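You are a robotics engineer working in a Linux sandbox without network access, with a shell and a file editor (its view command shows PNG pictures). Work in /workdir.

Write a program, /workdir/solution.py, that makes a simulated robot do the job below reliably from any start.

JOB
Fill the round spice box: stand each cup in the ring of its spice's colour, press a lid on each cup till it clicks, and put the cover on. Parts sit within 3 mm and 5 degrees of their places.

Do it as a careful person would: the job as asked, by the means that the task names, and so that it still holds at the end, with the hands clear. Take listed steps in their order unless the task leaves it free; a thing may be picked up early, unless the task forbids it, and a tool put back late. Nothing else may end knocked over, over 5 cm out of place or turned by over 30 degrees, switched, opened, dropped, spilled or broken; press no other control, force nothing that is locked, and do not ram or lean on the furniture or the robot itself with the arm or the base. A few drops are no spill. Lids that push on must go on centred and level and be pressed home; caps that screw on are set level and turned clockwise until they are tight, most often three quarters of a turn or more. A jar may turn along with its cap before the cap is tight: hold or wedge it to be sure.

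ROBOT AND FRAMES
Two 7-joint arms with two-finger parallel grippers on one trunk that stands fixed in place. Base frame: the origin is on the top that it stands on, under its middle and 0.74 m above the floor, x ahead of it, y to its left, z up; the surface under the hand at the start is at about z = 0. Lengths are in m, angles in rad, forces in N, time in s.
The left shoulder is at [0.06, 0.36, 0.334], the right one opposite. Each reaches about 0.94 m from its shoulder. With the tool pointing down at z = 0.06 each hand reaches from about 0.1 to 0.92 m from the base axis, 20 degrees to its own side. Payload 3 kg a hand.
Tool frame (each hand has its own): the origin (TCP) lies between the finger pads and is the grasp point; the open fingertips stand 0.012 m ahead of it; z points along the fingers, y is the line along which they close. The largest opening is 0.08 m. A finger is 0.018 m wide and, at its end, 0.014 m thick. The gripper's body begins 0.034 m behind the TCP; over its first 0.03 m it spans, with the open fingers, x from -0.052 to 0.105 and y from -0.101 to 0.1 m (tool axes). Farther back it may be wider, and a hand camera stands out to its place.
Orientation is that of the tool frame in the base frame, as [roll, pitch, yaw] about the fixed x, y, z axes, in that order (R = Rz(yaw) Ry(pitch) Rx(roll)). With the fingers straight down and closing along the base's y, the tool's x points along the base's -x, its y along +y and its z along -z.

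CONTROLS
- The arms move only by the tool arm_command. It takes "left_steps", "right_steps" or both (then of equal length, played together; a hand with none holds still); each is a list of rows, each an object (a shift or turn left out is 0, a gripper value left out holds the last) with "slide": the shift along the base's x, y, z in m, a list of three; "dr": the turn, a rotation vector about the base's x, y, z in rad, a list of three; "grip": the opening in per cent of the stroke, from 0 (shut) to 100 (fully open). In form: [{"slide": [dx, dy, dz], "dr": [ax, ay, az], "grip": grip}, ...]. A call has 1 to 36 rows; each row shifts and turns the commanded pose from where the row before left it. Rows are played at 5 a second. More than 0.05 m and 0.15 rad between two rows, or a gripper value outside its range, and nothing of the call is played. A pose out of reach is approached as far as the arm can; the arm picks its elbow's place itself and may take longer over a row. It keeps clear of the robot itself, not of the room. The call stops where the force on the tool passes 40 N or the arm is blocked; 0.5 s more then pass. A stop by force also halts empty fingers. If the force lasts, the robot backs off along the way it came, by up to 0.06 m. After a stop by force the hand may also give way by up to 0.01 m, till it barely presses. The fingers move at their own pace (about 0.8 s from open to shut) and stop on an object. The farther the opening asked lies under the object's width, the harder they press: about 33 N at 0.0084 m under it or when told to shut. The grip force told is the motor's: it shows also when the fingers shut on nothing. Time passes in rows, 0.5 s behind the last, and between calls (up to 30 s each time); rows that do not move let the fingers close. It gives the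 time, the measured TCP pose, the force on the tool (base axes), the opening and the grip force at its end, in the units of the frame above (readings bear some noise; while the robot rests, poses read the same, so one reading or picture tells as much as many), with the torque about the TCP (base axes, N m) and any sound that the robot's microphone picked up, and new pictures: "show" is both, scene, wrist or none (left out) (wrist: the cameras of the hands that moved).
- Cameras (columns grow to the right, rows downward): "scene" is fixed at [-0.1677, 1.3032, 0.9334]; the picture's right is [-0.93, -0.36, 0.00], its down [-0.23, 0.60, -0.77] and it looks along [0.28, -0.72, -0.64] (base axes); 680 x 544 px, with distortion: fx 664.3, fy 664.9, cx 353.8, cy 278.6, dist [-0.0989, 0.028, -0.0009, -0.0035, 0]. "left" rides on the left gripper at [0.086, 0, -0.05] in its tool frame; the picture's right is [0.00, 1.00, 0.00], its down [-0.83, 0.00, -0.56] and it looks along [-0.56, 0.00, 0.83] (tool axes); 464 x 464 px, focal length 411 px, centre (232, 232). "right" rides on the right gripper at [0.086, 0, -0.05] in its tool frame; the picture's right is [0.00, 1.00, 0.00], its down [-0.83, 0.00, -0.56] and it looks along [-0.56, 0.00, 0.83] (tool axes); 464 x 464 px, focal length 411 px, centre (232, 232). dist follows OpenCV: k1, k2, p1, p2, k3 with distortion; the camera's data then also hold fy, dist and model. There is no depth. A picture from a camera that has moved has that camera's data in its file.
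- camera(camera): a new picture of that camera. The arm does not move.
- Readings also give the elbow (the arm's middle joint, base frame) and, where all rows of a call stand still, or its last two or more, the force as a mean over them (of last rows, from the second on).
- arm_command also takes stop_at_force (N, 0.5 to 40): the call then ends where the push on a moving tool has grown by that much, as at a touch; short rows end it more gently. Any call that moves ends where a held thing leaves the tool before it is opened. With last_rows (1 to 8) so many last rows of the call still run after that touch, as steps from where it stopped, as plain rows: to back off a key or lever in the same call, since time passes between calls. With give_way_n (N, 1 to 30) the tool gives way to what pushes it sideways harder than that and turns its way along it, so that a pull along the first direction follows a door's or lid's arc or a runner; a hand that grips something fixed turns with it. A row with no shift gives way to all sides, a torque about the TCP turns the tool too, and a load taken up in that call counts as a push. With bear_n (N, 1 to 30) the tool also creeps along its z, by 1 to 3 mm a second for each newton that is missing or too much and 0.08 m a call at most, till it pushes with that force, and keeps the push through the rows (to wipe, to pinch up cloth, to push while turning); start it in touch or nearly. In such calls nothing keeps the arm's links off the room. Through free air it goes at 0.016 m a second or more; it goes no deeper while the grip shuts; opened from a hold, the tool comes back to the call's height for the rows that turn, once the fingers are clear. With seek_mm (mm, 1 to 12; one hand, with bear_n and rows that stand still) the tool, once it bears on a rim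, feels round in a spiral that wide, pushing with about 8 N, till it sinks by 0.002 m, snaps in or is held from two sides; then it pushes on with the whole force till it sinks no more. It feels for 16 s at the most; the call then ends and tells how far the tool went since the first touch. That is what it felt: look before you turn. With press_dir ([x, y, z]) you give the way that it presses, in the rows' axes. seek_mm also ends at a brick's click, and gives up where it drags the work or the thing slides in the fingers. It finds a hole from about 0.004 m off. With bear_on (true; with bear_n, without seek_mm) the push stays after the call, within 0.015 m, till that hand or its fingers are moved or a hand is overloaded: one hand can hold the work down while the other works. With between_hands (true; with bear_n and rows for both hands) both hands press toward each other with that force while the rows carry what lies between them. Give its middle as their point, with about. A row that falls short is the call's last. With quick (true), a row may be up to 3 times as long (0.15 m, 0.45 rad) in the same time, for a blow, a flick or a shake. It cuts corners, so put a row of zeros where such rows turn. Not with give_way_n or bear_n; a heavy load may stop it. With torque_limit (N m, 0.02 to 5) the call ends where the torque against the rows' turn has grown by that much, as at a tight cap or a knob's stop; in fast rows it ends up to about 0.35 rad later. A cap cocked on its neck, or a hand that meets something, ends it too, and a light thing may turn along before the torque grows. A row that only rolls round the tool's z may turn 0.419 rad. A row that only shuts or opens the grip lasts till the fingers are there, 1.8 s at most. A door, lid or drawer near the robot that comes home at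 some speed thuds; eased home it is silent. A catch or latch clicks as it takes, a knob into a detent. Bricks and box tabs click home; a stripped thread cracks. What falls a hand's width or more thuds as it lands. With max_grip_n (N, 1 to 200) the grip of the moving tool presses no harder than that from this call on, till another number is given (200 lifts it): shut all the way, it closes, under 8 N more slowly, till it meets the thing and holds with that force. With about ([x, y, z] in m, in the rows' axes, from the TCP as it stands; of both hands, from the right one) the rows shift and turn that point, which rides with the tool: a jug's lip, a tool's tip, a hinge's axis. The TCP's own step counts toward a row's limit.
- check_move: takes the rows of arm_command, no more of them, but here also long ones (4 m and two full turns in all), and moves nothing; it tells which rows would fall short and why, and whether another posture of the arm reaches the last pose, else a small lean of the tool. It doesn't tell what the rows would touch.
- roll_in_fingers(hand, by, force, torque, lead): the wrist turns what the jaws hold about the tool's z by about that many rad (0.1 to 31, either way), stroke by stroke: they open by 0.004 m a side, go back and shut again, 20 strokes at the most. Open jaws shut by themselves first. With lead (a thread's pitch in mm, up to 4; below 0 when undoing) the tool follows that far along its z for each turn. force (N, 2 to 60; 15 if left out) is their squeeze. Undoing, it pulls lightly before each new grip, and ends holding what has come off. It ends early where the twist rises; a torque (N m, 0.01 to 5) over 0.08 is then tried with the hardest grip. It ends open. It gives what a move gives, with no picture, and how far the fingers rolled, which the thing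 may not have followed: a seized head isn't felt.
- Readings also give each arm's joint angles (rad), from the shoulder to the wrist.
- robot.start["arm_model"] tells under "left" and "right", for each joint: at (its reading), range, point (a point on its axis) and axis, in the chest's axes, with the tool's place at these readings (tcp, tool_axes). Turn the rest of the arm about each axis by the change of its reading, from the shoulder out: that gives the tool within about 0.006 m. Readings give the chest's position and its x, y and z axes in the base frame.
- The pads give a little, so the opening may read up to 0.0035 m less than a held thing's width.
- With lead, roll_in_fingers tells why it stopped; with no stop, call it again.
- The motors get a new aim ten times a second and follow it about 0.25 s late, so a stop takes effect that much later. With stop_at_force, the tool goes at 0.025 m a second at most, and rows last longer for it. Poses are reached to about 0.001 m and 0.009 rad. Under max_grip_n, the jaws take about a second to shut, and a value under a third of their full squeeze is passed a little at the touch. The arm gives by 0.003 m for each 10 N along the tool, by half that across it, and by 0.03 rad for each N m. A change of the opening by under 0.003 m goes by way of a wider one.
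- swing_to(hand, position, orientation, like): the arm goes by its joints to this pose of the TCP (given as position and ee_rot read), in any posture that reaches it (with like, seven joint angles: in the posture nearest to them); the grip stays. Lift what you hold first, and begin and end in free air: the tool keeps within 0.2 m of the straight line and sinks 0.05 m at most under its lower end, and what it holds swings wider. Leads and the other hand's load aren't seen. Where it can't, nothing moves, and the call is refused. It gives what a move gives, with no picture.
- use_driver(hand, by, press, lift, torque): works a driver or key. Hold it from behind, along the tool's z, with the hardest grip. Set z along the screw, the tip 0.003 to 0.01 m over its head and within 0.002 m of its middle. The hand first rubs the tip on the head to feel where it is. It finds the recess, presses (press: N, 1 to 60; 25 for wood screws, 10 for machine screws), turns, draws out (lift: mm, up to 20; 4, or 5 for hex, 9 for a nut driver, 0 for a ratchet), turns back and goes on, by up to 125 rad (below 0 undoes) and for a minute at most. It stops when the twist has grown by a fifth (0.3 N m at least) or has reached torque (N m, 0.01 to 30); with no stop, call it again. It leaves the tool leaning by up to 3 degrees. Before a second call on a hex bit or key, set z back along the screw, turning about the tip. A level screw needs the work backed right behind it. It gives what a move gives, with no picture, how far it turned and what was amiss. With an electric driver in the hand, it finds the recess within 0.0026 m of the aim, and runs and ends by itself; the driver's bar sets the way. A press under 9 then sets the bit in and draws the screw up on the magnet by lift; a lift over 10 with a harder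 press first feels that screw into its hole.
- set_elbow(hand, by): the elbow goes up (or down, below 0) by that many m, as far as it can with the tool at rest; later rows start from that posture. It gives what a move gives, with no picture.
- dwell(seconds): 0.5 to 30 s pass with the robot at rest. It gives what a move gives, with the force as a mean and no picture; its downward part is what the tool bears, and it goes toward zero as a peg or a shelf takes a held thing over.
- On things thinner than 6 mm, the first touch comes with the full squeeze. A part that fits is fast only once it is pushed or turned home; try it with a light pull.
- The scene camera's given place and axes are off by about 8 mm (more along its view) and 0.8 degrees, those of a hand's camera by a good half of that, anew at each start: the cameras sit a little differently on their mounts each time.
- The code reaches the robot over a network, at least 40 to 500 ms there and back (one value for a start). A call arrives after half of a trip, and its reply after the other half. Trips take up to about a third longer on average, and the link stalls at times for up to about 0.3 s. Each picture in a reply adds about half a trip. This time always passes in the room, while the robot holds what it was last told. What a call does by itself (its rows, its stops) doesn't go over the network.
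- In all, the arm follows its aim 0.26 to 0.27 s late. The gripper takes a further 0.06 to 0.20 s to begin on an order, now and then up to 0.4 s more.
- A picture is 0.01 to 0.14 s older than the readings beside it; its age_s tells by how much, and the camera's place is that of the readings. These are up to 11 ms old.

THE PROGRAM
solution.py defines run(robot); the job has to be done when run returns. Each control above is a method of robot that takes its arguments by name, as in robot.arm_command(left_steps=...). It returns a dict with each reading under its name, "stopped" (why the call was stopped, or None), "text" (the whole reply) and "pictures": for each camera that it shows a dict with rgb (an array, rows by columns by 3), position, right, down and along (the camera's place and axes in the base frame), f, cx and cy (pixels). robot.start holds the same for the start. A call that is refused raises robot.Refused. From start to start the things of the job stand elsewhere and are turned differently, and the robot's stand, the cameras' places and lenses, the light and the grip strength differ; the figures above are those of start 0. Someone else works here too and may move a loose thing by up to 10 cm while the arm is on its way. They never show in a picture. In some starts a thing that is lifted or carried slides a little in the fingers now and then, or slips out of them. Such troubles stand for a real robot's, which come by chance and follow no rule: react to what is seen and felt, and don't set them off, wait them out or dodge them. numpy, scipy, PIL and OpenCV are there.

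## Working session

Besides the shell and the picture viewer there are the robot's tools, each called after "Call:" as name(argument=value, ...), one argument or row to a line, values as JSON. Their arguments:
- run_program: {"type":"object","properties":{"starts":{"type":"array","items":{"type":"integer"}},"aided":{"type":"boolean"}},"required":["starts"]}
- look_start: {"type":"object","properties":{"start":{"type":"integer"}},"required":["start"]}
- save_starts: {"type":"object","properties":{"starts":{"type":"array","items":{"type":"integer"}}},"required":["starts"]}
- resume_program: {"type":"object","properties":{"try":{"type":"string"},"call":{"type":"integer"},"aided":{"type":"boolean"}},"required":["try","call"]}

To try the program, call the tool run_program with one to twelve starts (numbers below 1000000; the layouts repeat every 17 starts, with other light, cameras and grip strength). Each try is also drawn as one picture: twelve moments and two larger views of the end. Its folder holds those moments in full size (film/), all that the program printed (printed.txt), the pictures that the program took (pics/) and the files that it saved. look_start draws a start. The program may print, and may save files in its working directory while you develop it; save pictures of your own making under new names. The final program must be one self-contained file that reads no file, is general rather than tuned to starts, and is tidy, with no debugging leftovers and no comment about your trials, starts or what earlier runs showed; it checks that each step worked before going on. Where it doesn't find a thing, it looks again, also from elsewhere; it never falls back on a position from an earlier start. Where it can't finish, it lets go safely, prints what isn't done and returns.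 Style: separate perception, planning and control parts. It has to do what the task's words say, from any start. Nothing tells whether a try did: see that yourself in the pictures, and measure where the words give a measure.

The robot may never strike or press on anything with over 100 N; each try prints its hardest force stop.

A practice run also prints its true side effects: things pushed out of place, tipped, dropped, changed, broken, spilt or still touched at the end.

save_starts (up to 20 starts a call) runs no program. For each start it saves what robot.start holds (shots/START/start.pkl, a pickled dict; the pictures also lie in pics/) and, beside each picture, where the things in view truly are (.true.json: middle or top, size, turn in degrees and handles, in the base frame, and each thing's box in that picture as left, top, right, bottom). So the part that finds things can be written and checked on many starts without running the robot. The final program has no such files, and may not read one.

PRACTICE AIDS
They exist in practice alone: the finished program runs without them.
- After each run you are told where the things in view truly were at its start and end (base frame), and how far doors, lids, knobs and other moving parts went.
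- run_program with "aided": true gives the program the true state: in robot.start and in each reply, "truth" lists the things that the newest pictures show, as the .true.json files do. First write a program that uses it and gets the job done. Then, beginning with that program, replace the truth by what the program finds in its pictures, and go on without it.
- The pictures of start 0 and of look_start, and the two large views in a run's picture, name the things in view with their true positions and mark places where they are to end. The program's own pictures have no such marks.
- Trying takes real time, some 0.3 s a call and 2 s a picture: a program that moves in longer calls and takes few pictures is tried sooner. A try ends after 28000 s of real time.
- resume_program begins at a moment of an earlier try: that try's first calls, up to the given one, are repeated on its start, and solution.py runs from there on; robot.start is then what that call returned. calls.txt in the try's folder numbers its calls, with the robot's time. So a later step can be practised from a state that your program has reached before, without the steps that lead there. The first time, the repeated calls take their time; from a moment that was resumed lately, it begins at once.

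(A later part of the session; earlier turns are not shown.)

Call:
run_program(
  starts=[20,21,22,23,24,25,26,27,28,29,30,31],
  aided=true,
)

```text
start 20: the program ran to its end; ended at 617 s after 304 calls; force stops 0; side effects: none; picture: runs/023_start20/film.png
truly, at the start (base frame, m): round spice box middle [0.339, 0.336, 0.018], turned -3.0 degrees; salt cup middle [0.283, -0.066, 0.02], turned -137.0 degrees; chilli cup middle [0.326, 0.045, 0.02], turned 156.0 degrees; cardamom cup middle [0.339, 0.161, 0.02], turned -91.0 degrees; pepper cup middle [0.189, -0.086, 0.02], turned -157.0 degrees; coriander cup middle [0.504, 0.264, 0.02], turned 130.0 degrees; cinnamon cup middle [0.404, 0.08, 0.02], turned -75.0 degrees; box cover middle [0.385, 0.597, 0.028], turned 91.0 degrees; cup lid middle [0.195, 0.048, 0.006], turned 48.0 degrees; cup lid middle [0.448, 0.168, 0.006], turned 71.0 degrees; cup lid middle [0.22, 0.509, 0.006], turned -138.0 degrees; cup lid middle [0.515, 0.395, 0.006], turned -86.0 degrees; cup lid middle [0.355, 0.755, 0.006], turned 8.0 degrees; cup lid middle [0.195, 0.639, 0.006], turned -169.0 degrees; cup lid middle [0.134, 0.738, 0.006], turned 61.0 degrees; leaflet middle [0.665, 0.329, 0.133], turned -90.0 degrees
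truly, at the end (base frame, m): round spice box middle [0.339, 0.336, 0.018], turned -3.0 degrees; salt cup middle [0.339, 0.336, 0.024], turned 167.0 degrees; turmeric cup middle [0.305, 0.283, 0.024], turned 141.0 degrees; chilli cup middle [0.368, 0.28, 0.024], turned -124.0 degrees; cardamom cup middle [0.402, 0.333, 0.024], turned -34.0 degrees; pepper cup middle [0.373, 0.389, 0.024], turned 13.0 degrees; coriander cup middle [0.31, 0.392, 0.024], turned -113.0 degrees; cinnamon cup middle [0.278, 0.339, 0.032], turned -105.0 degrees; box cover middle [0.385, 0.597, 0.028], turned 91.0 degrees; cup lid middle [0.448, 0.168, 0.006], turned 71.0 degrees; cup lid middle [0.22, 0.509, 0.006], turned -138.0 degrees; cup lid middle [0.515, 0.395, 0.006], turned -86.0 degrees; cup lid middle [0.355, 0.755, 0.006], turned 8.0 degrees; cup lid middle [0.195, 0.639, 0.006], turned -169.0 degrees; cup lid middle [0.134, 0.738, 0.006], turned 61.0 degrees
salt cup: it isn't where it was seen
INJECT cup 4 still
cinnamon cup: it has left the fingers
cinnamon cup: none is found within reach
cinnamon cup: none is found within reach
cinnamon cup: none is found within reach
cinnamon cup: none is found within reach
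Not fitted: the cinnamon cup, the salt lid, the cardamom lid, the pepper lid, the coriander lid, the cinnamon lid, the turmeric lid, the chilli lid, the cover.
real 891 cpu 99

start 21: the program ran to its end; ended at 2361 s after 1083 calls; force stops 0; side effects: none; picture: runs/023_start21/film.png
truly, at the start (base frame, m): round spice box middle [0.422, 0.237, 0.018], turned -11.0 degrees; salt cup middle [0.252, -0.182, 0.02], turned 158.0 degrees; turmeric cup middle [0.187, -0.016, 0.02], turned -23.0 degrees; chilli cup middle [0.063, 0.155, 0.02], turned -58.0 degrees; cardamom cup middle [0.234, 0.076, 0.02], turned 113.0 degrees; pepper cup middle [0.105, 0.001, 0.02], turned -170.0 degrees; coriander cup middle [0.504, -0.124, 0.02], turned 72.0 degrees; cinnamon cup middle [0.488, 0.057, 0.02], turned -166.0 degrees; box cover middle [0.358, 0.519, 0.028], turned 86.0 degrees; cup lid middle [0.339, 0.042, 0.006], turned 59.0 degrees; cup lid middle [0.306, -0.101, 0.006], turned -60.0 degrees; cup lid middle [0.18, 0.444, 0.006], turned 96.0 degrees; cup lid middle [0.193, 0.255, 0.006], turned -88.0 degrees; cup lid middle [0.095, 0.573, 0.006], turned 148.0 degrees; cup lid middle [0.418, 0.696, 0.006], turned 129.0 degrees; leaflet middle [0.667, 0.258, 0.133], turned -90.0 degrees
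truly, at the end (base frame, m): round spice box middle [0.423, 0.239, 0.018], turned -11.0 degrees; salt cup middle [0.424, 0.239, 0.024], turned 96.0 degrees; turmeric cup middle [0.382, 0.19, 0.024], turned -10.0 degrees; chilli cup middle [0.445, 0.178, 0.024], turned -174.0 degrees; cardamom cup middle [0.486, 0.227, 0.024], turned 42.0 degrees; pepper cup middle [0.465, 0.287, 0.024], turned 37.0 degrees; coriander cup middle [0.403, 0.298, 0.024], turned 166.0 degrees; cinnamon cup middle [0.361, 0.25, 0.024], turned 154.0 degrees; box cover middle [0.423, 0.239, 0.054], turned 41.0 degrees; cup lid middle [0.424, 0.239, 0.043], turned 72.0 degrees; cup lid middle [0.486, 0.227, 0.043], turned 20.0 degrees; cup lid middle [0.403, 0.298, 0.043], turned -35.0 degrees; cup lid middle [0.361, 0.25, 0.043], turned -60.0 degrees; cup lid middle [0.444, 0.178, 0.044], turned -13.0 degrees; cup lid middle [0.465, 0.287, 0.043], turned -161.0 degrees; cup lid middle [0.382, 0.19, 0.043], turned 8.0 degrees
INJECT cup 1 moving
cardamom cup: it has left the fingers
INJECT lid 2 still
lid: it has left the fingers
INJECT lid 6 still
lid: it has left the fingers
INJECT cover 0 cocked
cover: it has left the fingers
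Done.
real 4237 cpu 733

start 22: the program ran to its end; ended at 2298 s after 1194 calls; force stops 0; side effects: none; picture: runs/023_start22/film.png
truly, at the start (base frame, m): round spice box middle [0.335, 0.44, 0.018], turned -90.0 degrees; salt cup middle [0.456, 0.1, 0.02], turned -79.0 degrees; turmeric cup middle [0.363, 0.241, 0.02], turned -161.0 degrees; cardamom cup middle [0.294, 0.08, 0.02], turned 149.0 degrees; pepper cup middle [0.181, 0.483, 0.02], turned -94.0 degrees; coriander cup middle [0.152, 0.233, 0.02], turned -118.0 degrees; cinnamon cup middle [0.502, 0.329, 0.02], turned 27.0 degrees; box cover middle [0.425, 0.678, 0.028], turned 93.0 degrees; cup lid middle [0.502, 0.469, 0.006], turned 57.0 degrees; cup lid middle [0.464, 0.213, 0.006], turned -164.0 degrees; cup lid middle [0.053, 0.596, 0.006], turned -15.0 degrees; cup lid middle [0.27, 0.225, 0.006], turned -87.0 degrees; cup lid middle [0.174, 0.615, 0.006], turned -110.0 degrees; cup lid middle [0.12, 0.764, 0.006], turned 25.0 degrees; cup lid middle [0.341, 0.853, 0.006], turned 25.0 degrees; narrow sleeve middle [0.41, -0.08, 0.036], turned 90.0 degrees
truly, at the end (base frame, m): round spice box middle [0.331, 0.439, 0.018], turned -91.0 degrees; salt cup middle [0.331, 0.438, 0.024], turned 40.0 degrees; turmeric cup middle [0.276, 0.47, 0.024], turned -154.0 degrees; chilli cup middle [0.276, 0.408, 0.024], turned 50.0 degrees; cardamom cup middle [0.331, 0.376, 0.024], turned 163.0 degrees; pepper cup middle [0.386, 0.407, 0.024], turned -154.0 degrees; coriander cup middle [0.387, 0.47, 0.024], turned -112.0 degrees; cinnamon cup middle [0.331, 0.501, 0.024], turned 12.0 degrees; box cover middle [0.33, 0.439, 0.054], turned 138.0 degrees; cup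 lid middle [0.387, 0.47, 0.043], turned -72.0 degrees; cup lid middle [0.331, 0.438, 0.043], turned -144.0 degrees; cup lid middle [0.276, 0.47, 0.043], turned -82.0 degrees; cup lid middle [0.386, 0.407, 0.043], turned -94.0 degrees; cup lid middle [0.331, 0.501, 0.043], turned 87.0 degrees; cup lid middle [0.276, 0.408, 0.043], turned -53.0 degrees; cup lid middle [0.331, 0.376, 0.043], turned -50.0 degrees
INJECT cup 3 moving
cinnamon cup: it has left the fingers
INJECT lid 3 moving
lid: it has left the fingers
INJECT lid 5 low
lid: it has left the fingers
cover: things aren't placed as they were
INJECT cover 0 off
cover: it has left the fingers
Done.
real 4293 cpu 776

start 23: the program ran to its end; ended at 2038 s after 979 calls; force stops 0; side effects: none; picture: runs/023_start23/film.png
truly, at the start (base frame, m): round spice box middle [0.335, -0.063, 0.018], turned -85.0 degrees; salt cup middle [0.346, -0.231, 0.02], turned -131.0 degrees; turmeric cup middle [0.506, -0.082, 0.02], turned -71.0 degrees; chilli cup middle [0.106, -0.009, 0.02], turned 76.0 degrees; cardamom cup middle [0.325, -0.352, 0.02], turned -88.0 degrees; pepper cup middle [0.265, -0.255, 0.02], turned 62.0 degrees; coriander cup middle [0.434, -0.248, 0.02], turned 99.0 degrees; cinnamon cup middle [0.475, -0.345, 0.02], turned 153.0 degrees; box cover middle [0.414, 0.179, 0.028], turned 91.0 degrees; cup lid middle [0.482, -0.448, 0.006], turned 170.0 degrees; cup lid middle [0.329, -0.496, 0.006], turned 128.0 degrees; cup lid middle [0.137, 0.105, 0.006], turned 100.0 degrees; cup lid middle [0.244, 0.119, 0.006], turned -51.0 degrees; cup lid middle [0.194, 0.325, 0.006], turned 22.0 degrees; cup lid middle [0.07, 0.217, 0.006], turned 144.0 degrees; cup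 lid middle [0.305, 0.347, 0.006], turned 157.0 degrees
truly, at the end (base frame, m): round spice box middle [0.335, -0.062, 0.018], turned -85.0 degrees; salt cup middle [0.335, -0.061, 0.024], turned -124.0 degrees; turmeric cup middle [0.277, -0.034, 0.024], turned 101.0 degrees; chilli cup middle [0.284, -0.098, 0.024], turned 175.0 degrees; cardamom cup middle [0.341, -0.124, 0.024], turned -47.0 degrees; pepper cup middle [0.392, -0.088, 0.024], turned 65.0 degrees; coriander cup middle [0.388, -0.025, 0.024], turned 70.0 degrees; cinnamon cup middle [0.33, 0.001, 0.024], turned -156.0 degrees; box cover middle [0.335, -0.061, 0.054], turned -102.0 degrees; cup lid middle [0.335, -0.061, 0.044], turned -145.0 degrees; cup lid middle [0.388, -0.025, 0.043], turned -64.0 degrees; cup lid middle [0.284, -0.098, 0.043], turned 54.0 degrees; cup lid middle [0.392, -0.088, 0.043], turned -61.0 degrees; cup lid middle [0.277, -0.034, 0.043], turned 59.0 degrees; cup lid middle [0.341, -0.124, 0.043], turned -47.0 degrees; cup lid middle [0.33, 0.001, 0.043], turned 153.0 degrees
coriander cup: it isn't where it was seen
INJECT cup 5 still
chilli cup: it has left the fingers
INJECT lid 0 low
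lid: it has left the fingers
INJECT lid 5 still
lid: it has left the fingers
INJECT cover 0 cocked
cover: it has left the fingers
Done.
real 3846 cpu 733

start 24: the program ran to its end; ended at 2744 s after 1288 calls; force stops 0; side effects: none; picture: runs/023_start24/film.png
truly, at the start (base frame, m): round spice box middle [0.323, 0.347, 0.018], turned -91.0 degrees; salt cup middle [0.523, -0.014, 0.02], turned -27.0 degrees; turmeric cup middle [0.18, -0.071, 0.02], turned 13.0 degrees; cardamom cup middle [0.423, -0.101, 0.02], turned 159.0 degrees; pepper cup middle [0.387, 0.141, 0.02], turned 111.0 degrees; coriander cup middle [0.448, 0.049, 0.02], turned 173.0 degrees; cinnamon cup middle [0.478, 0.262, 0.02], turned -9.0 degrees; box cover middle [0.4, 0.598, 0.028], turned 90.0 degrees; cup lid middle [0.101, 0.058, 0.006], turned -105.0 degrees; cup lid middle [0.148, 0.475, 0.006], turned -132.0 degrees; cup lid middle [0.134, 0.619, 0.006], turned -113.0 degrees; cup lid middle [0.472, 0.753, 0.006], turned 168.0 degrees; cup lid middle [0.175, 0.721, 0.006], turned 68.0 degrees; cup lid middle [0.36, 0.759, 0.006], turned 120.0 degrees; leaflet middle [0.654, 0.355, 0.133], turned -92.0 degrees
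truly, at the end (base frame, m): round spice box middle [0.323, 0.347, 0.018], turned -91.0 degrees; salt cup middle [0.323, 0.348, 0.024], turned -9.0 degrees; turmeric cup middle [0.269, 0.38, 0.024], turned -31.0 degrees; chilli cup middle [0.268, 0.317, 0.024], turned -22.0 degrees; cardamom cup middle [0.321, 0.283, 0.024], turned 158.0 degrees; pepper cup middle [0.378, 0.315, 0.024], turned -168.0 degrees; coriander cup middle [0.378, 0.378, 0.024], turned -128.0 degrees; cinnamon cup middle [0.325, 0.411, 0.024], turned 73.0 degrees; box cover middle [0.323, 0.347, 0.054], turned 37.0 degrees; cup lid middle [0.323, 0.348, 0.043], turned -132.0 degrees; cup lid middle [0.378, 0.315, 0.043], turned 56.0 degrees; cup lid middle [0.268, 0.317, 0.043], turned 71.0 degrees; cup lid middle [0.325, 0.411, 0.043], turned 118.0 degrees; cup lid middle [0.269, 0.38, 0.043], turned -178.0 degrees; cup lid middle [0.321, 0.283, 0.043], turned -44.0 degrees; cup lid middle [0.378, 0.378, 0.043], turned -22.0 degrees
INJECT cup 1 moving
chilli cup: it has left the fingers
turmeric cup: it isn't where it was seen
INJECT lid 0 moving
lid: it has left the fingers
lid: it met something on the way down
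lid: it met something on the way down
lid: it met something on the way down
lid: it met something on the way down
INJECT lid 4 moving
lid: it has left the fingers
lid: there is no way on with it
lid: there is no way on with it
INJECT cover 0 cocked
cover: it has left the fingers
Done.
real 4540 cpu 824

start 25: the program ran to its end; ended at 2162 s after 1123 calls; force stops 0; side effects: none; picture: runs/023_start25/film.png
truly, at the start (base frame, m): round spice box middle [0.335, -0.06, 0.018], turned -90.0 degrees; salt cup middle [0.249, -0.285, 0.02], turned 42.0 degrees; turmeric cup middle [0.197, -0.419, 0.02], turned -65.0 degrees; chilli cup middle [0.49, -0.182, 0.02], turned 9.0 degrees; cardamom cup middle [0.335, -0.303, 0.02], turned 102.0 degrees; pepper cup middle [0.466, -0.38, 0.02], turned 99.0 degrees; coriander cup middle [0.312, -0.209, 0.02], turned 85.0 degrees; cinnamon cup middle [0.476, -0.257, 0.02], turned 180.0 degrees; box cover middle [0.409, 0.194, 0.028], turned 86.0 degrees; cup lid middle [0.169, -0.23, 0.006], turned -15.0 degrees; cup lid middle [0.315, -0.433, 0.006], turned -49.0 degrees; cup lid middle [0.168, 0.133, 0.006], turned 113.0 degrees; cup lid middle [0.129, -0.085, 0.006], turned -69.0 degrees; cup lid middle [0.249, 0.388, 0.006], turned 11.0 degrees; cup lid middle [0.245, 0.293, 0.006], turned 100.0 degrees; cup lid middle [0.171, 0.27, 0.006], turned 11.0 degrees
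truly, at the end (base frame, m): round spice box middle [0.335, -0.06, 0.018], turned -90.0 degrees; salt cup middle [0.335, -0.059, 0.024], turned 73.0 degrees; turmeric cup middle [0.28, -0.028, 0.024], turned -150.0 degrees; chilli cup middle [0.279, -0.093, 0.024], turned 53.0 degrees; cardamom cup middle [0.336, -0.124, 0.024], turned 101.0 degrees; pepper cup middle [0.391, -0.092, 0.024], turned 109.0 degrees; coriander cup middle [0.39, -0.028, 0.024], turned 48.0 degrees; cinnamon cup middle [0.335, 0.004, 0.024], turned -129.0 degrees; box cover middle [0.409, 0.194, 0.028], turned 86.0 degrees; cup lid middle [0.391, -0.092, 0.043], turned 51.0 degrees; cup lid middle [0.336, -0.124, 0.043], turned 56.0 degrees; cup lid middle [0.39, -0.028, 0.043], turned 66.0 degrees; cup lid middle [0.307, -0.083, 0.04], turned -75.0 degrees; cup lid middle [0.335, -0.059, 0.043], turned 87.0 degrees; cup lid middle [0.28, -0.028, 0.043], turned 167.0 degrees; cup lid middle [0.335, 0.004, 0.043], turned 50.0 degrees
INJECT cup 1 moving
pepper cup: it has left the fingers
pepper cup: it isn't where it was seen
pepper cup: it isn't where it was seen
pepper cup: things aren't placed as they were
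turmeric cup: it has left the fingers
turmeric cup: it has left the fingers
turmeric cup: it has left the fingers
INJECT lid 0 low
lid: it has left the fingers
INJECT lid 3 still
lid: it has left the fingers
lid: it met something on the way down
lid: it met something on the way down
lid: it met something on the way down
lid: none is found within reach
lid: none is found within reach
lid: none is found within reach
Not fitted: the chilli lid, the cover.
real 4035 cpu 770

start 26: the program ran to its end; ended at 2874 s after 1293 calls; force stops 0; side effects: none; picture: runs/023_start26/film.png
truly, at the start (base frame, m): round spice box middle [0.323, 0.35, 0.018], turned -83.0 degrees; salt cup middle [0.21, -0.013, 0.02], turned -165.0 degrees; turmeric cup middle [0.377, 0.034, 0.02], turned 149.0 degrees; chilli cup middle [0.371, 0.173, 0.02], turned 176.0 degrees; cardamom cup middle [0.274, 0.069, 0.02], turned 73.0 degrees; coriander cup middle [0.484, 0.438, 0.02], turned 175.0 degrees; cinnamon cup middle [0.492, 0.139, 0.02], turned -70.0 degrees; box cover middle [0.419, 0.597, 0.028], turned 91.0 degrees; cup lid middle [0.475, -0.006, 0.006], turned -78.0 degrees; cup lid middle [0.247, 0.186, 0.006], turned -6.0 degrees; cup lid middle [0.257, 0.571, 0.006], turned 13.0 degrees; cup lid middle [0.132, 0.208, 0.006], turned -81.0 degrees; cup lid middle [0.072, 0.72, 0.006], turned 90.0 degrees; cup lid middle [0.147, 0.573, 0.006], turned 126.0 degrees; cup lid middle [0.2, 0.763, 0.006], turned 105.0 degrees; leaflet middle [0.663, 0.3, 0.133], turned -89.0 degrees
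truly, at the end (base frame, m): round spice box middle [0.323, 0.35, 0.018], turned -83.0 degrees; salt cup middle [0.322, 0.349, 0.024], turned 128.0 degrees; turmeric cup middle [0.265, 0.375, 0.024], turned 95.0 degrees; chilli cup middle [0.271, 0.311, 0.024], turned -118.0 degrees; cardamom cup middle [0.331, 0.286, 0.024], turned 111.0 degrees; pepper cup middle [0.381, 0.325, 0.024], turned -174.0 degrees; coriander cup middle [0.374, 0.387, 0.024], turned 134.0 degrees; cinnamon cup middle [0.315, 0.413, 0.024], turned -4.0 degrees; box cover middle [0.323, 0.35, 0.054], turned -4.0 degrees; cup lid middle [0.374, 0.387, 0.043], turned 159.0 degrees; cup lid middle [0.322, 0.349, 0.043], turned 2.0 degrees; cup lid middle [0.271, 0.311, 0.043], turned -156.0 degrees; cup lid middle [0.315, 0.413, 0.043], turned -104.0 degrees; cup lid middle [0.265, 0.375, 0.043], turned -8.0 degrees; cup lid middle [0.331, 0.286, 0.043], turned 15.0 degrees; cup lid middle [0.381, 0.325, 0.043], turned 17.0 degrees
INJECT cup 1 low
coriander cup: it has left the fingers
INJECT lid 1 low
lid: it has left the fingers
INJECT lid 3 low
lid: it has left the fingers
lid: it met something on the way down
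lid: the box or the hold isn't as planned
lid: it met something on the way down
lid: it met something on the way down
lid: it met something on the way down
INJECT cover 0 off
cover: it has left the fingers
Done.
real 4417 cpu 700

start 27: the program ran to its end; ended at 2594 s after 1247 calls; force stops 0; side effects: none; picture: runs/023_start27/film.png
truly, at the start (base frame, m): round spice box middle [0.335, 0.04, 0.018], turned -90.0 degrees; salt cup middle [0.093, -0.143, 0.02], turned -38.0 degrees; turmeric cup middle [0.495, -0.066, 0.02], turned -49.0 degrees; chilli cup middle [0.4, -0.184, 0.02], turned -127.0 degrees; cardamom cup middle [0.391, -0.341, 0.02], turned 12.0 degrees; pepper cup middle [0.183, -0.121, 0.02], turned -81.0 degrees; coriander cup middle [0.208, -0.207, 0.02], turned 116.0 degrees; cinnamon cup middle [0.171, -0.018, 0.02], turned 106.0 degrees; box cover middle [0.406, 0.312, 0.028], turned 88.0 degrees; cup lid middle [0.497, 0.054, 0.006], turned 130.0 degrees; cup lid middle [0.545, -0.225, 0.006], turned 179.0 degrees; cup lid middle [0.095, 0.236, 0.006], turned 47.0 degrees; cup lid middle [0.148, 0.1, 0.006], turned -113.0 degrees; cup lid middle [0.21, 0.381, 0.006], turned -9.0 degrees; cup lid middle [0.163, 0.475, 0.006], turned -76.0 degrees; cup lid middle [0.187, 0.204, 0.006], turned 15.0 degrees
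truly, at the end (base frame, m): round spice box middle [0.335, 0.041, 0.018], turned -90.0 degrees; salt cup middle [0.335, 0.041, 0.024], turned -20.0 degrees; turmeric cup middle [0.28, 0.074, 0.024], turned -28.0 degrees; chilli cup middle [0.28, 0.01, 0.024], turned -41.0 degrees; cardamom cup middle [0.334, -0.022, 0.024], turned 24.0 degrees; pepper cup middle [0.39, 0.009, 0.024], turned -19.0 degrees; coriander cup middle [0.39, 0.073, 0.024], turned 144.0 degrees; cinnamon cup middle [0.335, 0.104, 0.024], turned 62.0 degrees; box cover middle [0.335, 0.042, 0.054], turned 52.0 degrees; cup lid middle [0.335, 0.041, 0.043], turned 73.0 degrees; cup lid middle [0.335, 0.104, 0.043], turned -37.0 degrees; cup lid middle [0.39, 0.073, 0.043], turned 115.0 degrees; cup lid middle [0.334, -0.022, 0.043], turned -146.0 degrees; cup lid middle [0.28, 0.074, 0.043], turned 19.0 degrees; cup lid middle [0.39, 0.009, 0.043], turned -165.0 degrees; cup lid middle [0.28, 0.01, 0.044], turned -10.0 degrees
turmeric cup: it isn't where it was seen
INJECT cup 6 still
coriander cup: it has left the fingers
INJECT lid 1 moving
lid: it has left the fingers
lid: the fingers didn't close on it
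INJECT lid 3 still
lid: it has left the fingers
lid: it isn't where it was seen
lid: it isn't where it was seen
lid: it isn't where it was seen
lid: it isn't where it was seen
lid: it isn't where it was seen
lid: it isn't where it was seen
lid: it isn't where it was seen
lid: it isn't where it was seen
lid: it isn't where it was seen
lid: it isn't where it was seen
lid: it has left the fingers
INJECT cover 0 cocked
cover: it has left the fingers
cover: things aren't placed as they were
Done.
real 4234 cpu 660

start 28: the program ran to its end; ended at 2022 s after 965 calls; force stops 0; side effects: none; picture: runs/023_start28/film.png
truly, at the start (base frame, m): round spice box middle [0.336, 0.128, 0.018], turned -90.0 degrees; salt cup middle [0.294, -0.112, 0.02], turned -175.0 degrees; turmeric cup middle [0.179, -0.243, 0.02], turned -169.0 degrees; chilli cup middle [0.246, -0.046, 0.02], turned -89.0 degrees; cardamom cup middle [0.421, -0.031, 0.02], turned -86.0 degrees; pepper cup middle [0.307, -0.207, 0.02], turned -14.0 degrees; coriander cup middle [0.405, -0.105, 0.02], turned 87.0 degrees; cinnamon cup middle [0.553, -0.173, 0.02], turned 146.0 degrees; box cover middle [0.398, 0.371, 0.028], turned 94.0 degrees; cup lid middle [0.466, -0.208, 0.006], turned -95.0 degrees; cup lid middle [0.138, 0.217, 0.006], turned -69.0 degrees; cup lid middle [0.18, 0.13, 0.006], turned -21.0 degrees; cup lid middle [0.199, 0.408, 0.006], turned 110.0 degrees; cup lid middle [0.192, 0.299, 0.006], turned 159.0 degrees; cup lid middle [0.246, 0.57, 0.006], turned -76.0 degrees; leaflet middle [0.646, 0.161, 0.133], turned -87.0 degrees
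truly, at the end (base frame, m): round spice box middle [0.335, 0.127, 0.018], turned -90.0 degrees; salt cup middle [0.335, 0.128, 0.024], turned -168.0 degrees; turmeric cup middle [0.28, 0.16, 0.024], turned -172.0 degrees; chilli cup middle [0.28, 0.097, 0.024], turned -106.0 degrees; cardamom cup middle [0.334, 0.064, 0.024], turned -51.0 degrees; pepper cup middle [0.389, 0.095, 0.024], turned 60.0 degrees; coriander cup middle [0.39, 0.158, 0.024], turned 102.0 degrees; cinnamon cup middle [0.336, 0.191, 0.024], turned -140.0 degrees; box cover middle [0.334, 0.127, 0.054], turned 105.0 degrees; cup lid middle [0.389, 0.095, 0.043], turned -56.0 degrees; cup lid middle [0.336, 0.191, 0.043], turned -103.0 degrees; cup lid middle [0.28, 0.16, 0.043], turned -41.0 degrees; cup lid middle [0.335, 0.128, 0.043], turned 4.0 degrees; cup lid middle [0.28, 0.097, 0.043], turned 108.0 degrees; cup lid middle [0.334, 0.064, 0.043], turned -85.0 degrees; cup lid middle [0.39, 0.159, 0.044], turned 110.0 degrees
INJECT cup 2 still
turmeric cup: it has left the fingers
INJECT lid 0 moving
lid: it has left the fingers
INJECT lid 6 still
lid: it has left the fingers
INJECT cover 0 off
cover: it has left the fingers
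Done.
real 3778 cpu 633

start 29: the program ran to its end; ended at 3112 s after 1553 calls; force stops 0; side effects: none; picture: runs/023_start29/film.png
truly, at the start (base frame, m): round spice box middle [0.342, 0.152, 0.018], turned -91.0 degrees; salt cup middle [0.403, -0.282, 0.02], turned 130.0 degrees; turmeric cup middle [0.12, -0.088, 0.02], turned -134.0 degrees; chilli cup middle [0.138, 0.033, 0.02], turned 104.0 degrees; cardamom cup middle [0.123, -0.173, 0.02], turned 47.0 degrees; pepper cup middle [0.353, -0.16, 0.02], turned -108.0 degrees; coriander cup middle [0.303, -0.019, 0.02], turned 141.0 degrees; cinnamon cup middle [0.392, -0.06, 0.02], turned -94.0 degrees; box cover middle [0.402, 0.425, 0.028], turned 91.0 degrees; cup lid middle [0.477, -0.15, 0.006], turned -62.0 degrees; cup lid middle [0.265, -0.213, 0.006], turned 23.0 degrees; cup lid middle [0.056, 0.169, 0.006], turned 21.0 degrees; cup lid middle [0.141, 0.135, 0.006], turned -161.0 degrees; cup lid middle [0.205, 0.544, 0.006], turned -15.0 degrees; cup lid middle [0.356, 0.605, 0.006], turned 64.0 degrees; leaflet middle [0.628, 0.034, 0.133], turned -90.0 degrees
truly, at the end (base frame, m): round spice box middle [0.332, 0.149, 0.018], turned -86.0 degrees; salt cup middle [0.331, 0.149, 0.024], turned -176.0 degrees; turmeric cup middle [0.274, 0.177, 0.024], turned 85.0 degrees; chilli cup middle [0.279, 0.113, 0.024], turned 101.0 degrees; cardamom cup middle [0.336, 0.086, 0.024], turned -47.0 degrees; pepper cup middle [0.389, 0.121, 0.024], turned 94.0 degrees; coriander cup middle [0.385, 0.184, 0.024], turned 171.0 degrees; cinnamon cup middle [0.328, 0.213, 0.024], turned -49.0 degrees; box cover middle [0.332, 0.149, 0.054], turned 92.0 degrees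; cup lid middle [0.279, 0.113, 0.043], turned -31.0 degrees; cup lid middle [0.331, 0.149, 0.043], turned 138.0 degrees; cup lid middle [0.274, 0.177, 0.043], turned -76.0 degrees; cup lid middle [0.328, 0.213, 0.043], turned -21.0 degrees; cup lid middle [0.389, 0.121, 0.043], turned -94.0 degrees; cup lid middle [0.385, 0.184, 0.043], turned -88.0 degrees; cup lid middle [0.336, 0.086, 0.043], turned -45.0 degrees
INJECT cup 4 moving
pepper cup: it has left the fingers
coriander cup: it has left the fingers
INJECT lid 1 still
lid: it has left the fingers
lid: it has left the fingers
lid: it has left the fingers
lid: it has left the fingers
lid: the fingers didn't close on it
lid: it has left the fingers
lid: it has left the fingers
INJECT lid 6 low
lid: it has left the fingers
INJECT cover 0 cocked
cover: it has left the fingers
Done.
real 5566 cpu 1321

start 30: the program ran to its end; ended at 895 s after 448 calls; force stops 0; side effects: none; picture: runs/023_start30/film.png
truly, at the start (base frame, m): round spice box middle [0.329, 0.454, 0.018], turned -91.0 degrees; salt cup middle [0.514, 0.031, 0.02], turned 152.0 degrees; turmeric cup middle [0.397, 0.252, 0.02], turned 90.0 degrees; chilli cup middle [0.531, 0.29, 0.02], turned 112.0 degrees; pepper cup middle [0.314, 0.283, 0.02], turned -68.0 degrees; coriander cup middle [0.529, 0.182, 0.02], turned 68.0 degrees; cinnamon cup middle [0.431, 0.034, 0.02], turned -125.0 degrees; box cover middle [0.4, 0.698, 0.028], turned 90.0 degrees; cup lid middle [0.378, 0.164, 0.006], turned -154.0 degrees; cup lid middle [0.291, 0.867, 0.006], turned -30.0 degrees; cup lid middle [0.2, 0.661, 0.006], turned 162.0 degrees; cup lid middle [0.093, 0.529, 0.006], turned 81.0 degrees; cup lid middle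 [0.174, 0.745, 0.006], turned -54.0 degrees; cup lid middle [0.029, 0.724, 0.006], turned -69.0 degrees; narrow sleeve middle [0.41, -0.08, 0.036], turned 90.0 degrees; burner plate middle [0.447, -0.205, 0.01], turned -90.0 degrees
truly, at the end (base frame, m): round spice box middle [0.329, 0.454, 0.018], turned -91.0 degrees; salt cup middle [0.328, 0.454, 0.024], turned -156.0 degrees; turmeric cup middle [0.274, 0.487, 0.024], turned 135.0 degrees; chilli cup middle [0.604, 0.259, 0.02], turned 107.0 degrees; cardamom cup middle [0.329, 0.39, 0.024], turned -107.0 degrees; pepper cup middle [0.383, 0.421, 0.024], turned 81.0 degrees; coriander cup middle [0.384, 0.484, 0.024], turned 97.0 degrees; cinnamon cup middle [0.329, 0.518, 0.024], turned -28.0 degrees; box cover middle [0.4, 0.698, 0.028], turned 90.0 degrees; cup lid middle [0.148, 0.16, 0.006], turned -1.0 degrees; cup lid middle [0.378, 0.164, 0.006], turned -154.0 degrees; cup lid middle [0.291, 0.867, 0.006], turned -30.0 degrees; cup lid middle [0.2, 0.661, 0.006], turned 162.0 degrees; cup lid middle [0.093, 0.529, 0.006], turned 81.0 degrees; cup lid middle [0.174, 0.745, 0.006], turned -54.0 degrees; cup lid middle [0.029, 0.724, 0.006], turned -69.0 degrees
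chilli cup: it isn't where it was seen
chilli cup: none is found within reach
INJECT cup 3 still
pepper cup: it has left the fingers
chilli cup: none is found within reach
chilli cup: none is found within reach
chilli cup: none is found within reach
Not fitted: the chilli cup, the salt lid, the chilli lid, the cardamom lid, the pepper lid, the coriander lid, the cinnamon lid, the turmeric lid, the cover.
real 1769 cpu 280

start 31: the program ran to its end; ended at 991 s after 523 calls; force stops 0; side effects: none; picture: runs/023_start31/film.png
truly, at the start (base frame, m): round spice box middle [0.359, 0.253, 0.018], turned -96.0 degrees; salt cup middle [0.175, -0.122, 0.02], turned -115.0 degrees; turmeric cup middle [0.18, -0.206, 0.02], turned 5.0 degrees; chilli cup middle [0.164, 0.086, 0.02], turned 25.0 degrees; cardamom cup middle [0.534, -0.046, 0.02], turned 93.0 degrees; pepper cup middle [0.098, 0.172, 0.02], turned -79.0 degrees; coriander cup middle [0.278, -0.143, 0.02], turned -48.0 degrees; cinnamon cup middle [0.507, 0.033, 0.02], turned -70.0 degrees; box cover middle [0.422, 0.509, 0.028], turned 86.0 degrees; cup lid middle [0.383, 0.031, 0.006], turned -11.0 degrees; cup lid middle [0.407, -0.11, 0.006], turned 169.0 degrees; cup lid middle [0.244, 0.467, 0.006], turned 119.0 degrees; cup lid middle [0.166, 0.272, 0.006], turned -2.0 degrees; cup lid middle [0.076, 0.5, 0.006], turned 57.0 degrees; cup lid middle [0.256, 0.675, 0.006], turned -36.0 degrees; cup lid middle [0.402, 0.677, 0.006], turned 134.0 degrees
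truly, at the end (base frame, m): round spice box middle [0.359, 0.253, 0.018], turned -96.0 degrees; salt cup middle [0.359, 0.253, 0.024], turned -84.0 degrees; turmeric cup middle [0.179, 0.159, 0.02], turned 71.0 degrees; chilli cup middle [0.301, 0.227, 0.024], turned -34.0 degrees; cardamom cup middle [0.352, 0.19, 0.024], turned -146.0 degrees; pepper cup middle [0.411, 0.215, 0.024], turned 162.0 degrees; coriander cup middle [0.418, 0.278, 0.024], turned -46.0 degrees; cinnamon cup middle [0.308, 0.29, 0.024], turned 9.0 degrees; box cover middle [0.422, 0.509, 0.028], turned 86.0 degrees; cup lid middle [0.383, 0.031, 0.006], turned -11.0 degrees; cup lid middle [0.407, -0.11, 0.006], turned 169.0 degrees; cup lid middle [0.244, 0.467, 0.006], turned 119.0 degrees; cup lid middle [0.166, 0.272, 0.006], turned -2.0 degrees; cup lid middle [0.076, 0.5, 0.006], turned 57.0 degrees; cup lid middle [0.256, 0.675, 0.006], turned -36.0 degrees; cup lid middle [0.402, 0.677, 0.006], turned 134.0 degrees
INJECT cup 5 moving
cinnamon cup: it has left the fingers
cinnamon cup: none is found within reach
turmeric cup: it has left the fingers
turmeric cup: it met something on the way down
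turmeric cup: it met something on the way down
cinnamon cup: none is found within reach
turmeric cup: it met something on the way down
turmeric cup: it met something on the way down
cinnamon cup: none is found within reach
turmeric cup: it met something on the way down
turmeric cup: it met something on the way down
cinnamon cup: none is found within reach
turmeric cup: it met something on the way down
turmeric cup: it met something on the way down
Not fitted: the cinnamon cup, the turmeric cup, the salt lid, the chilli lid, the cardamom lid, the pepper lid, the coriander lid, the cinnamon lid, the turmeric lid, the cover.
real 1624 cpu 145
```

```bash
cd /workdir; grep -n -i "chilli\|looked\|fallen\|new spots" runs/023_start30/notes.txt | cut -c1-330 | head -30; echo; for s in 20 31 25; do echo == $s; grep -n "INJECT\|fallen\|truth\|reach\|met some" runs/023_start$s/notes.txt | cut -c1-260 | head -24; done
```

```text
1:    54.8 #42 p11 survey 12  cover(0.396,0.701 t1.5)  lid(0.025,0.725 t1.0)  lid(0.090,0.532 t2.0)  lid(0.170,0.747 t1.0)  lid(0.196,0.663 t2.0)  lid(0.286,0.869 t1.0)  lid(0.378,0.168 t3.8)  lid(0.149,0.163 t2.7) turmeric cup(0.397,0.256 t3.3) pepper cup(0.315,0.288 t2.4) cardamom cup(0.285,0.212 t1.9) chilli cup(0.529,0.293 t
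2:   160.2 #92 p23 calibrated True {'left': array([-4.19,  5.74,  1.2 , 10.86,  0.64,  4.18]), 'right': array([ 3.66, -3.49,  6.12,  3.09, -3.73, -0.47])} [328.71 453.37   0.  ] 209.39191988514847 ('salt', 'chilli', 'cardamom', 'pepper', 'coriander', 'cinnamon', 'turmeric')
3:   160.2 #92 p23 survey 12  cover(0.398,0.698 t1.6)  lid(0.028,0.722 t1.0)  lid(0.173,0.744 t1.0)  lid(0.090,0.529 t2.0)  lid(0.198,0.661 t1.9)  lid(0.289,0.865 t1.0)  lid(0.376,0.165 t3.8)  lid(0.146,0.161 t2.7) turmeric cup(0.396,0.253 t3.3) cardamom cup(0.283,0.209 t2.0) pepper cup(0.314,0.286 t2.4) chilli cup(0.530,0.289 t
16:   247.0 #125 p28 take chilli cup(0.530,0.289 t3.0) [left lean 0.45 yaw 3.67 at [0.53, 0.289, 0.0] c0.4 m0.35] [left lean 0.45 yaw 6.67 at [0.274, 0.423, 0.004] c2.8 m0.21]
19:chilli cup: it isn't where it was seen
20:   271.8 #139 p31 looked turmeric cup(0.398,0.252 t4.1) coriander cup(0.529,0.182 t1.8) chilli cup(0.604,0.261 t0.9)
21:chilli cup: none is found within reach
50:   414.1 #221 p44 looked
51:   460.4 #259 p56 new spots [0.57 0.7  0.  ] [ 0.24 -0.53  0.  ]
52:   518.5 #280 p60 fallen? pepper cup(0.393,0.420 t0.6) [0.38 0.42 0.03] [-0.42  0.08  0.91] 0.6156617779777737
53:   564.8 #290 p63 fallen? pepper cup(0.528,0.737 t0.3) [0.55 0.74 0.03] [0.92 0.04 0.4 ] 0.33712714489598716
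54:   616.6 #305 p67 fallen? pepper cup(0.221,-0.533 t0.2) [ 0.24 -0.53  0.03] [ 1.   -0.03 -0.01] 0.15374086599776254
108:   879.5 #441 p89 looked
109:chilli cup: none is found within reach
110:   884.2 #444 p90 looked
111:chilli cup: none is found within reach
112:   889.4 #447 p91 looked
113:chilli cup: none is found within reach
114:Not fitted: the chilli cup, the salt lid, the chilli lid, the cardamom lid, the pepper lid, the coriander lid, the cinnamon lid, the turmeric lid, the cover.

== 20
63:   460.3 #226 p49 INJECT cup 4 still
64:INJECT cup 4 still
67:cinnamon cup: none is found within reach
93:cinnamon cup: none is found within reach
95:cinnamon cup: none is found within reach
97:cinnamon cup: none is found within reach
== 31
73:   482.0 #253 p51 INJECT cup 5 moving
74:INJECT cup 5 moving
77:cinnamon cup: none is found within reach
104:turmeric cup: it met something on the way down
108:turmeric cup: it met something on the way down
111:cinnamon cup: none is found within reach
121:turmeric cup: it met something on the way down
125:turmeric cup: it met something on the way down
128:cinnamon cup: none is found within reach
138:turmeric cup: it met something on the way down
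142:turmeric cup: it met something on the way down
145:cinnamon cup: none is found within reach
155:turmeric cup: it met something on the way down
159:turmeric cup: it met something on the way down
== 25
22:   246.7 #134 p31 INJECT cup 1 moving
23:INJECT cup 1 moving
35:   377.2 #214 p52 fallen? pepper cup(0.401,-0.035 t0.6) [ 0.39 -0.03  0.03] [-0.41  0.26  0.88] 0.6333439107164784
36:   377.2 #214 p52 truth [([0.392, -0.029, 0.032], 29)] box [ 0.33 -0.06  0.  ]
117:   839.3 #457 p101 fallen? turmeric cup(0.327,-0.138 t0.6) [ 0.34 -0.12  0.03] [0.42 0.86 0.29] 0.5955468620556075
118:   839.3 #457 p101 truth [([0.335, -0.12, 0.032], 73)] box [ 0.33 -0.06  0.  ]
165:  1063.2 #575 p121 INJECT lid 0 low
166:INJECT lid 0 low
170:  1164.3 #636 p138 fallen?  lid(0.272,-0.128 t0.3) [ 0.27 -0.13  0.03] [-0.66 -0.71  0.25] 0.3489211710406282
171:  1164.3 #636 p138 truth [([0.307, -0.082, 0.04], 103)] box [ 0.33 -0.06  0.  ]
214:  1367.2 #739 p156 INJECT lid 3 still
215:INJECT lid 3 still
219:  1463.1 #796 p173 fallen?  lid(0.347,-0.004 t0.7) [ 0.35 -0.    0.05] [-0.08  0.05  1.  ] 0.6655948799902726
220:  1463.1 #796 p173 truth [([0.39, -0.092, 0.043], 0), ([0.39, -0.028, 0.043], 0), ([0.307, -0.082, 0.04], 103), ([0.335, -0.059, 0.043], 0), ([0.347, -0.004, 0.052], 5)] box [ 0.33 -0.06  0.  ]
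262:lid: it met something on the way down
266:lid: it met something on the way down
277:lid: it met something on the way down
293:  1889.6 #1012 p217 fallen?  lid(0.266,-0.122 t0.4) [ 0.26 -0.13  0.03] [-0.68 -0.69  0.26] 0.3505786315815743
294:  1889.6 #1012 p217 truth [([0.391, -0.092, 0.043], 0), ([0.336, -0.124, 0.043], 0), ([0.39, -0.028, 0.043], 0), ([0.307, -0.083, 0.04], 102), ([0.335, -0.059, 0.043], 0), ([0.28, -0.028, 0.043], 0), ([0.335, 0.004, 0.043], 0)] box [ 0.34 -0.06  0.  ]
295:lid: none is found within reach
298:  2002.1 #1066 p234 fallen?  lid(0.266,-0.122 t0.3) [ 0.26 -0.13  0.03] [-0.68 -0.69  0.26] 0.3373972498701327
299:  2002.1 #1066 p234 truth [([0.391, -0.092, 0.043], 0), ([0.336, -0.124, 0.043], 0), ([0.39, -0.028, 0.043], 0), ([0.307, -0.083, 0.04], 102), ([0.335, -0.059, 0.043], 0), ([0.28, -0.028, 0.043], 0), ([0.335, 0.004, 0.043], 0)] box [ 0.34 -0.06  0.  ]
300:lid: none is found within reach
303:  2126.5 #1121 p251 fallen?  lid(0.266,-0.121 t0.3) [ 0.26 -0.13  0.03] [-0.67 -0.69  0.25] 0.3351057706131521
```

View /workdir/runs/023_start30/film.png

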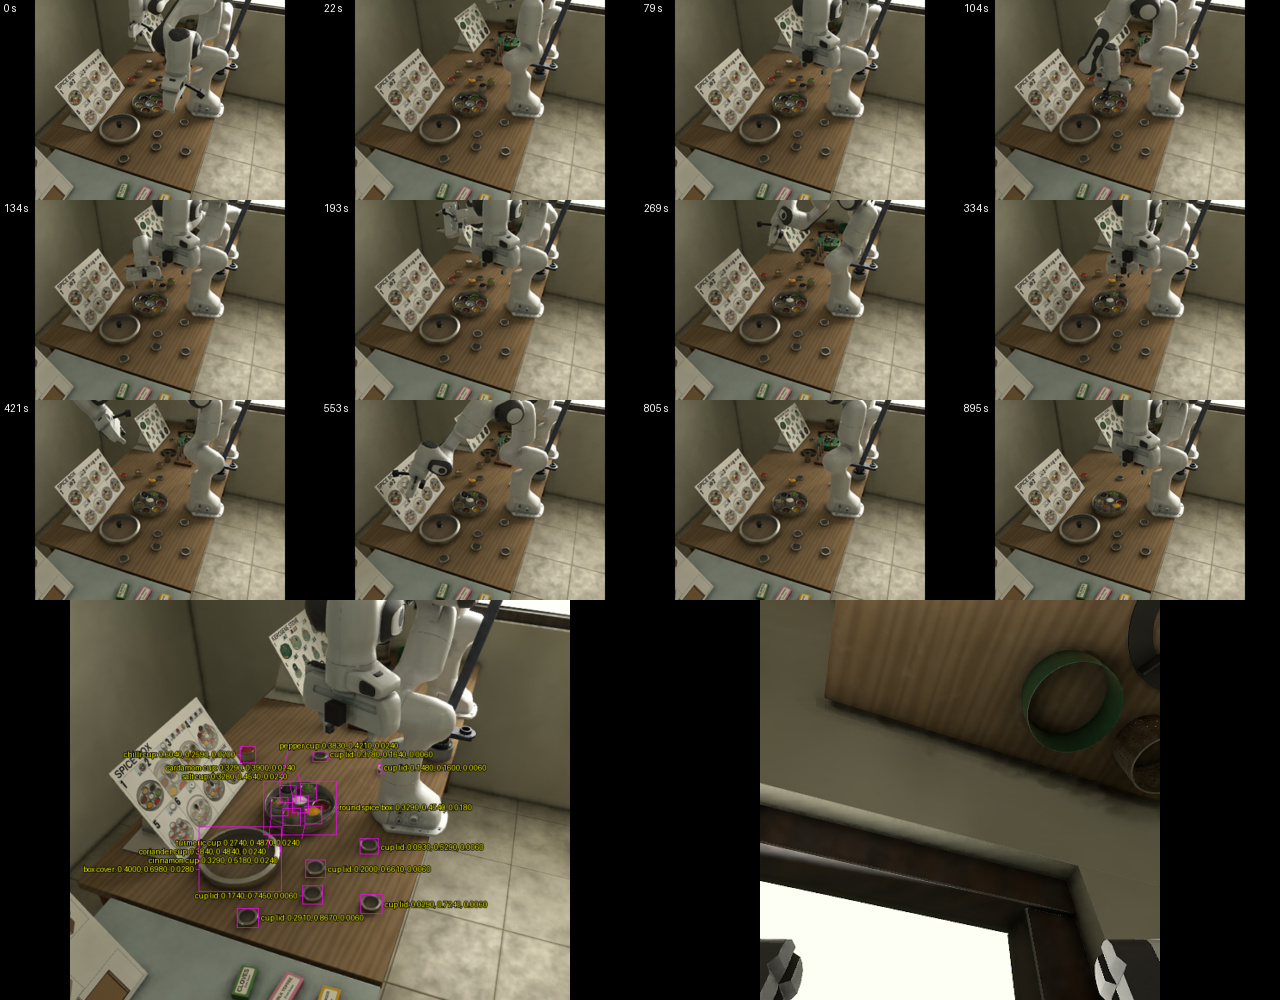

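```bash
cd /workdir; for s in 20 31; do echo == $s; sed -n 3p runs/023_start$s/notes.txt | tr ')' '\n' | grep cup | tr '\n' ')' | cut -c1-700; echo; grep -n -A4 "^INJECT" runs/023_start$s/notes.txt | cut -c1-300; done; echo == 27; grep -n -B3 -A1 "isn't where" runs/023_start27/notes.txt | cut -c1-230 | sed -n 1,44p
```

```text
== 20
 cardamom cup(0.340,0.162 t3.2) coriander cup(0.501,0.262 t2.1) turmeric cup(0.146,0.174 t2.0) chilli cup(0.326,0.047 t3.6) cinnamon cup(0.404,0.081 t3.5) salt cup(0.282,-0.064 t3.5) pepper cup(0.189,-0.084 t2.3) cinnamon cup(0.250,-0.691 t0.4)

64:INJECT cup 4 still
65-cinnamon cup: it has left the fingers
66-   471.8 #232 p50 looked
67-cinnamon cup: none is found within reach
68-   471.8 #232 p50 take turmeric cup(0.146,0.171 t2.9) [right lean 0.00 yaw 1.57 at [0.146, 0.171, 0.0] c0.1 m0.81] [right lean 0.00 yaw 7.28 at [0.305, 0.282, 0.004] c0.2 m0.88]
== 31
 chilli cup(0.164,0.087 t2.4) pepper cup(0.097,0.174 t1.5) coriander cup(0.277,-0.146 t2.4) salt cup(0.174,-0.122 t2.3) cinnamon cup(0.506,0.035 t1.5) cardamom cup(0.534,-0.046 t1.4) turmeric cup(0.179,-0.207 t2.5)

74:INJECT cup 5 moving
75-cinnamon cup: it has left the fingers
76-   494.8 #260 p52 looked
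77-cinnamon cup: none is found within reach
78-   543.6 #298 p64 take turmeric cup(0.179,-0.208 t5.3) [left lean -0.15 yaw 4.71 at [0.179, -0.208, 0.0] c0.3 m0.83] [left lean -0.15 yaw 0.13 at [0.26, -0.02, 0.0] c0.1 m0.43]
== 27
30-   290.5 #146 p33 take turmeric cup(0.496,-0.065 t2.2) [right lean -0.15 yaw 6.02 at [0.496, -0.065, 0.0] c0.3 m0.70] [right lean -0.15 yaw 6.02 at [0.28, 0.072, 0.004] c0.5 m0.44]
31-   307.0 #153 p34 place fix(0.4958,-0.0670 s0.68 v1.00) [-0.33 -1.84  0.  ]
32-   311.5 #156 p35 place fix(0.4936,-0.0682 s0.04 v1.00) [-2.16 -1.22  0.  ]
33:turmeric cup: it isn't where it was seen
34-   320.5 #161 p36 looked  lid(0.498,0.055 t3.5) turmeric cup(0.444,-0.097 t0.9)
--
213-  1627.5 #787 p168 place fix(0.0949,0.2368 s0.76 v1.00) [0.36 0.8  0.  ]
214-  1632.2 #790 p169 place fix(0.0944,0.2371 s0.66 v1.00) [-0.6   0.38  0.  ]
215-  1636.4 #793 p170 place fix(0.0936,0.2346 s0.10 v1.00) [-1.33 -2.13  0.  ]
216:lid: it isn't where it was seen
217-  1655.6 #802 p171 looked  lid(0.094,0.238 t0.9)
--
219-  1675.5 #810 p172 place fix(0.0950,0.2369 s0.75 v1.00) [ 0.58 -0.73  0.  ]
220-  1680.2 #813 p173 place fix(0.0945,0.2379 s0.56 v1.00) [-0.49  0.98  0.  ]
221-  1684.1 #816 p174 place fix(0.0932,0.2349 s0.09 v1.00) [-1.86 -1.95  0.  ]
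222:lid: it isn't where it was seen
223-  1702.7 #824 p175 looked  lid(0.095,0.237 t1.0)
--
225-  1721.5 #833 p176 place fix(0.0948,0.2372 s0.74 v1.00) [0.07 0.22 0.  ]
226-  1726.2 #836 p177 place fix(0.0947,0.2377 s0.55 v1.00) [-0.11  0.49  0.  ]
227-  1730.2 #839 p178 place fix(0.0953,0.2352 s0.18 v1.00) [ 0.52 -1.99  0.  ]
228:lid: it isn't where it was seen
229-  1751.9 #848 p179 looked  lid(0.095,0.238 t1.0)
--
231-  1771.5 #856 p180 place fix(0.0949,0.2367 s0.74 v1.00) [-0.44 -1.09  0.  ]
232-  1776.4 #859 p181 place fix(0.0945,0.2375 s0.58 v1.00) [-0.43  0.87  0.  ]
233-  1780.3 #862 p182 place fix(0.0946,0.2347 s0.06 v1.00) [-0.33 -1.94  0.  ]
234:lid: it isn't where it was seen
235-  1798.7 #870 p183 looked  lid(0.094,0.238 t0.9)
--
237-  1816.8 #878 p184 place fix(0.0949,0.2372 s0.73 v1.00) [ 0.73 -0.58  0.  ]
238-  1821.7 #881 p185 place fix(0.0947,0.2374 s0.60 v1.00) [-0.16  0.16  0.  ]
239-  1826.4 #884 p186 place fix(0.0931,0.2396 s0.11 v1.00) [-1.74  2.35  0.  ]
240:lid: it isn't where it was seen
241-  1845.3 #892 p187 looked  lid(0.095,0.237 t1.0)
--
243-  1865.4 #901 p188 place fix(0.0947,0.2371 s0.75 v1.00) [-0.29  0.22  0.  ]
244-  1870.1 #904 p189 place fix(0.0944,0.2380 s0.55 v1.00) [-0.22  1.    0.  ]
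245-  1874.1 #907 p190 place fix(0.0928,0.2349 s0.14 v1.00) [-1.85 -2.13  0.  ]
246:lid: it isn't where it was seen
247-  1893.8 #915 p191 looked  lid(0.094,0.237 t0.9)
--
249-  1912.4 #923 p192 place fix(0.0948,0.2370 s0.73 v1.00) [0.58 0.15 0.  ]
250-  1917.1 #926 p193 place fix(0.0947,0.2378 s0.52 v1.00) [-0.11  0.82  0.  ]
```

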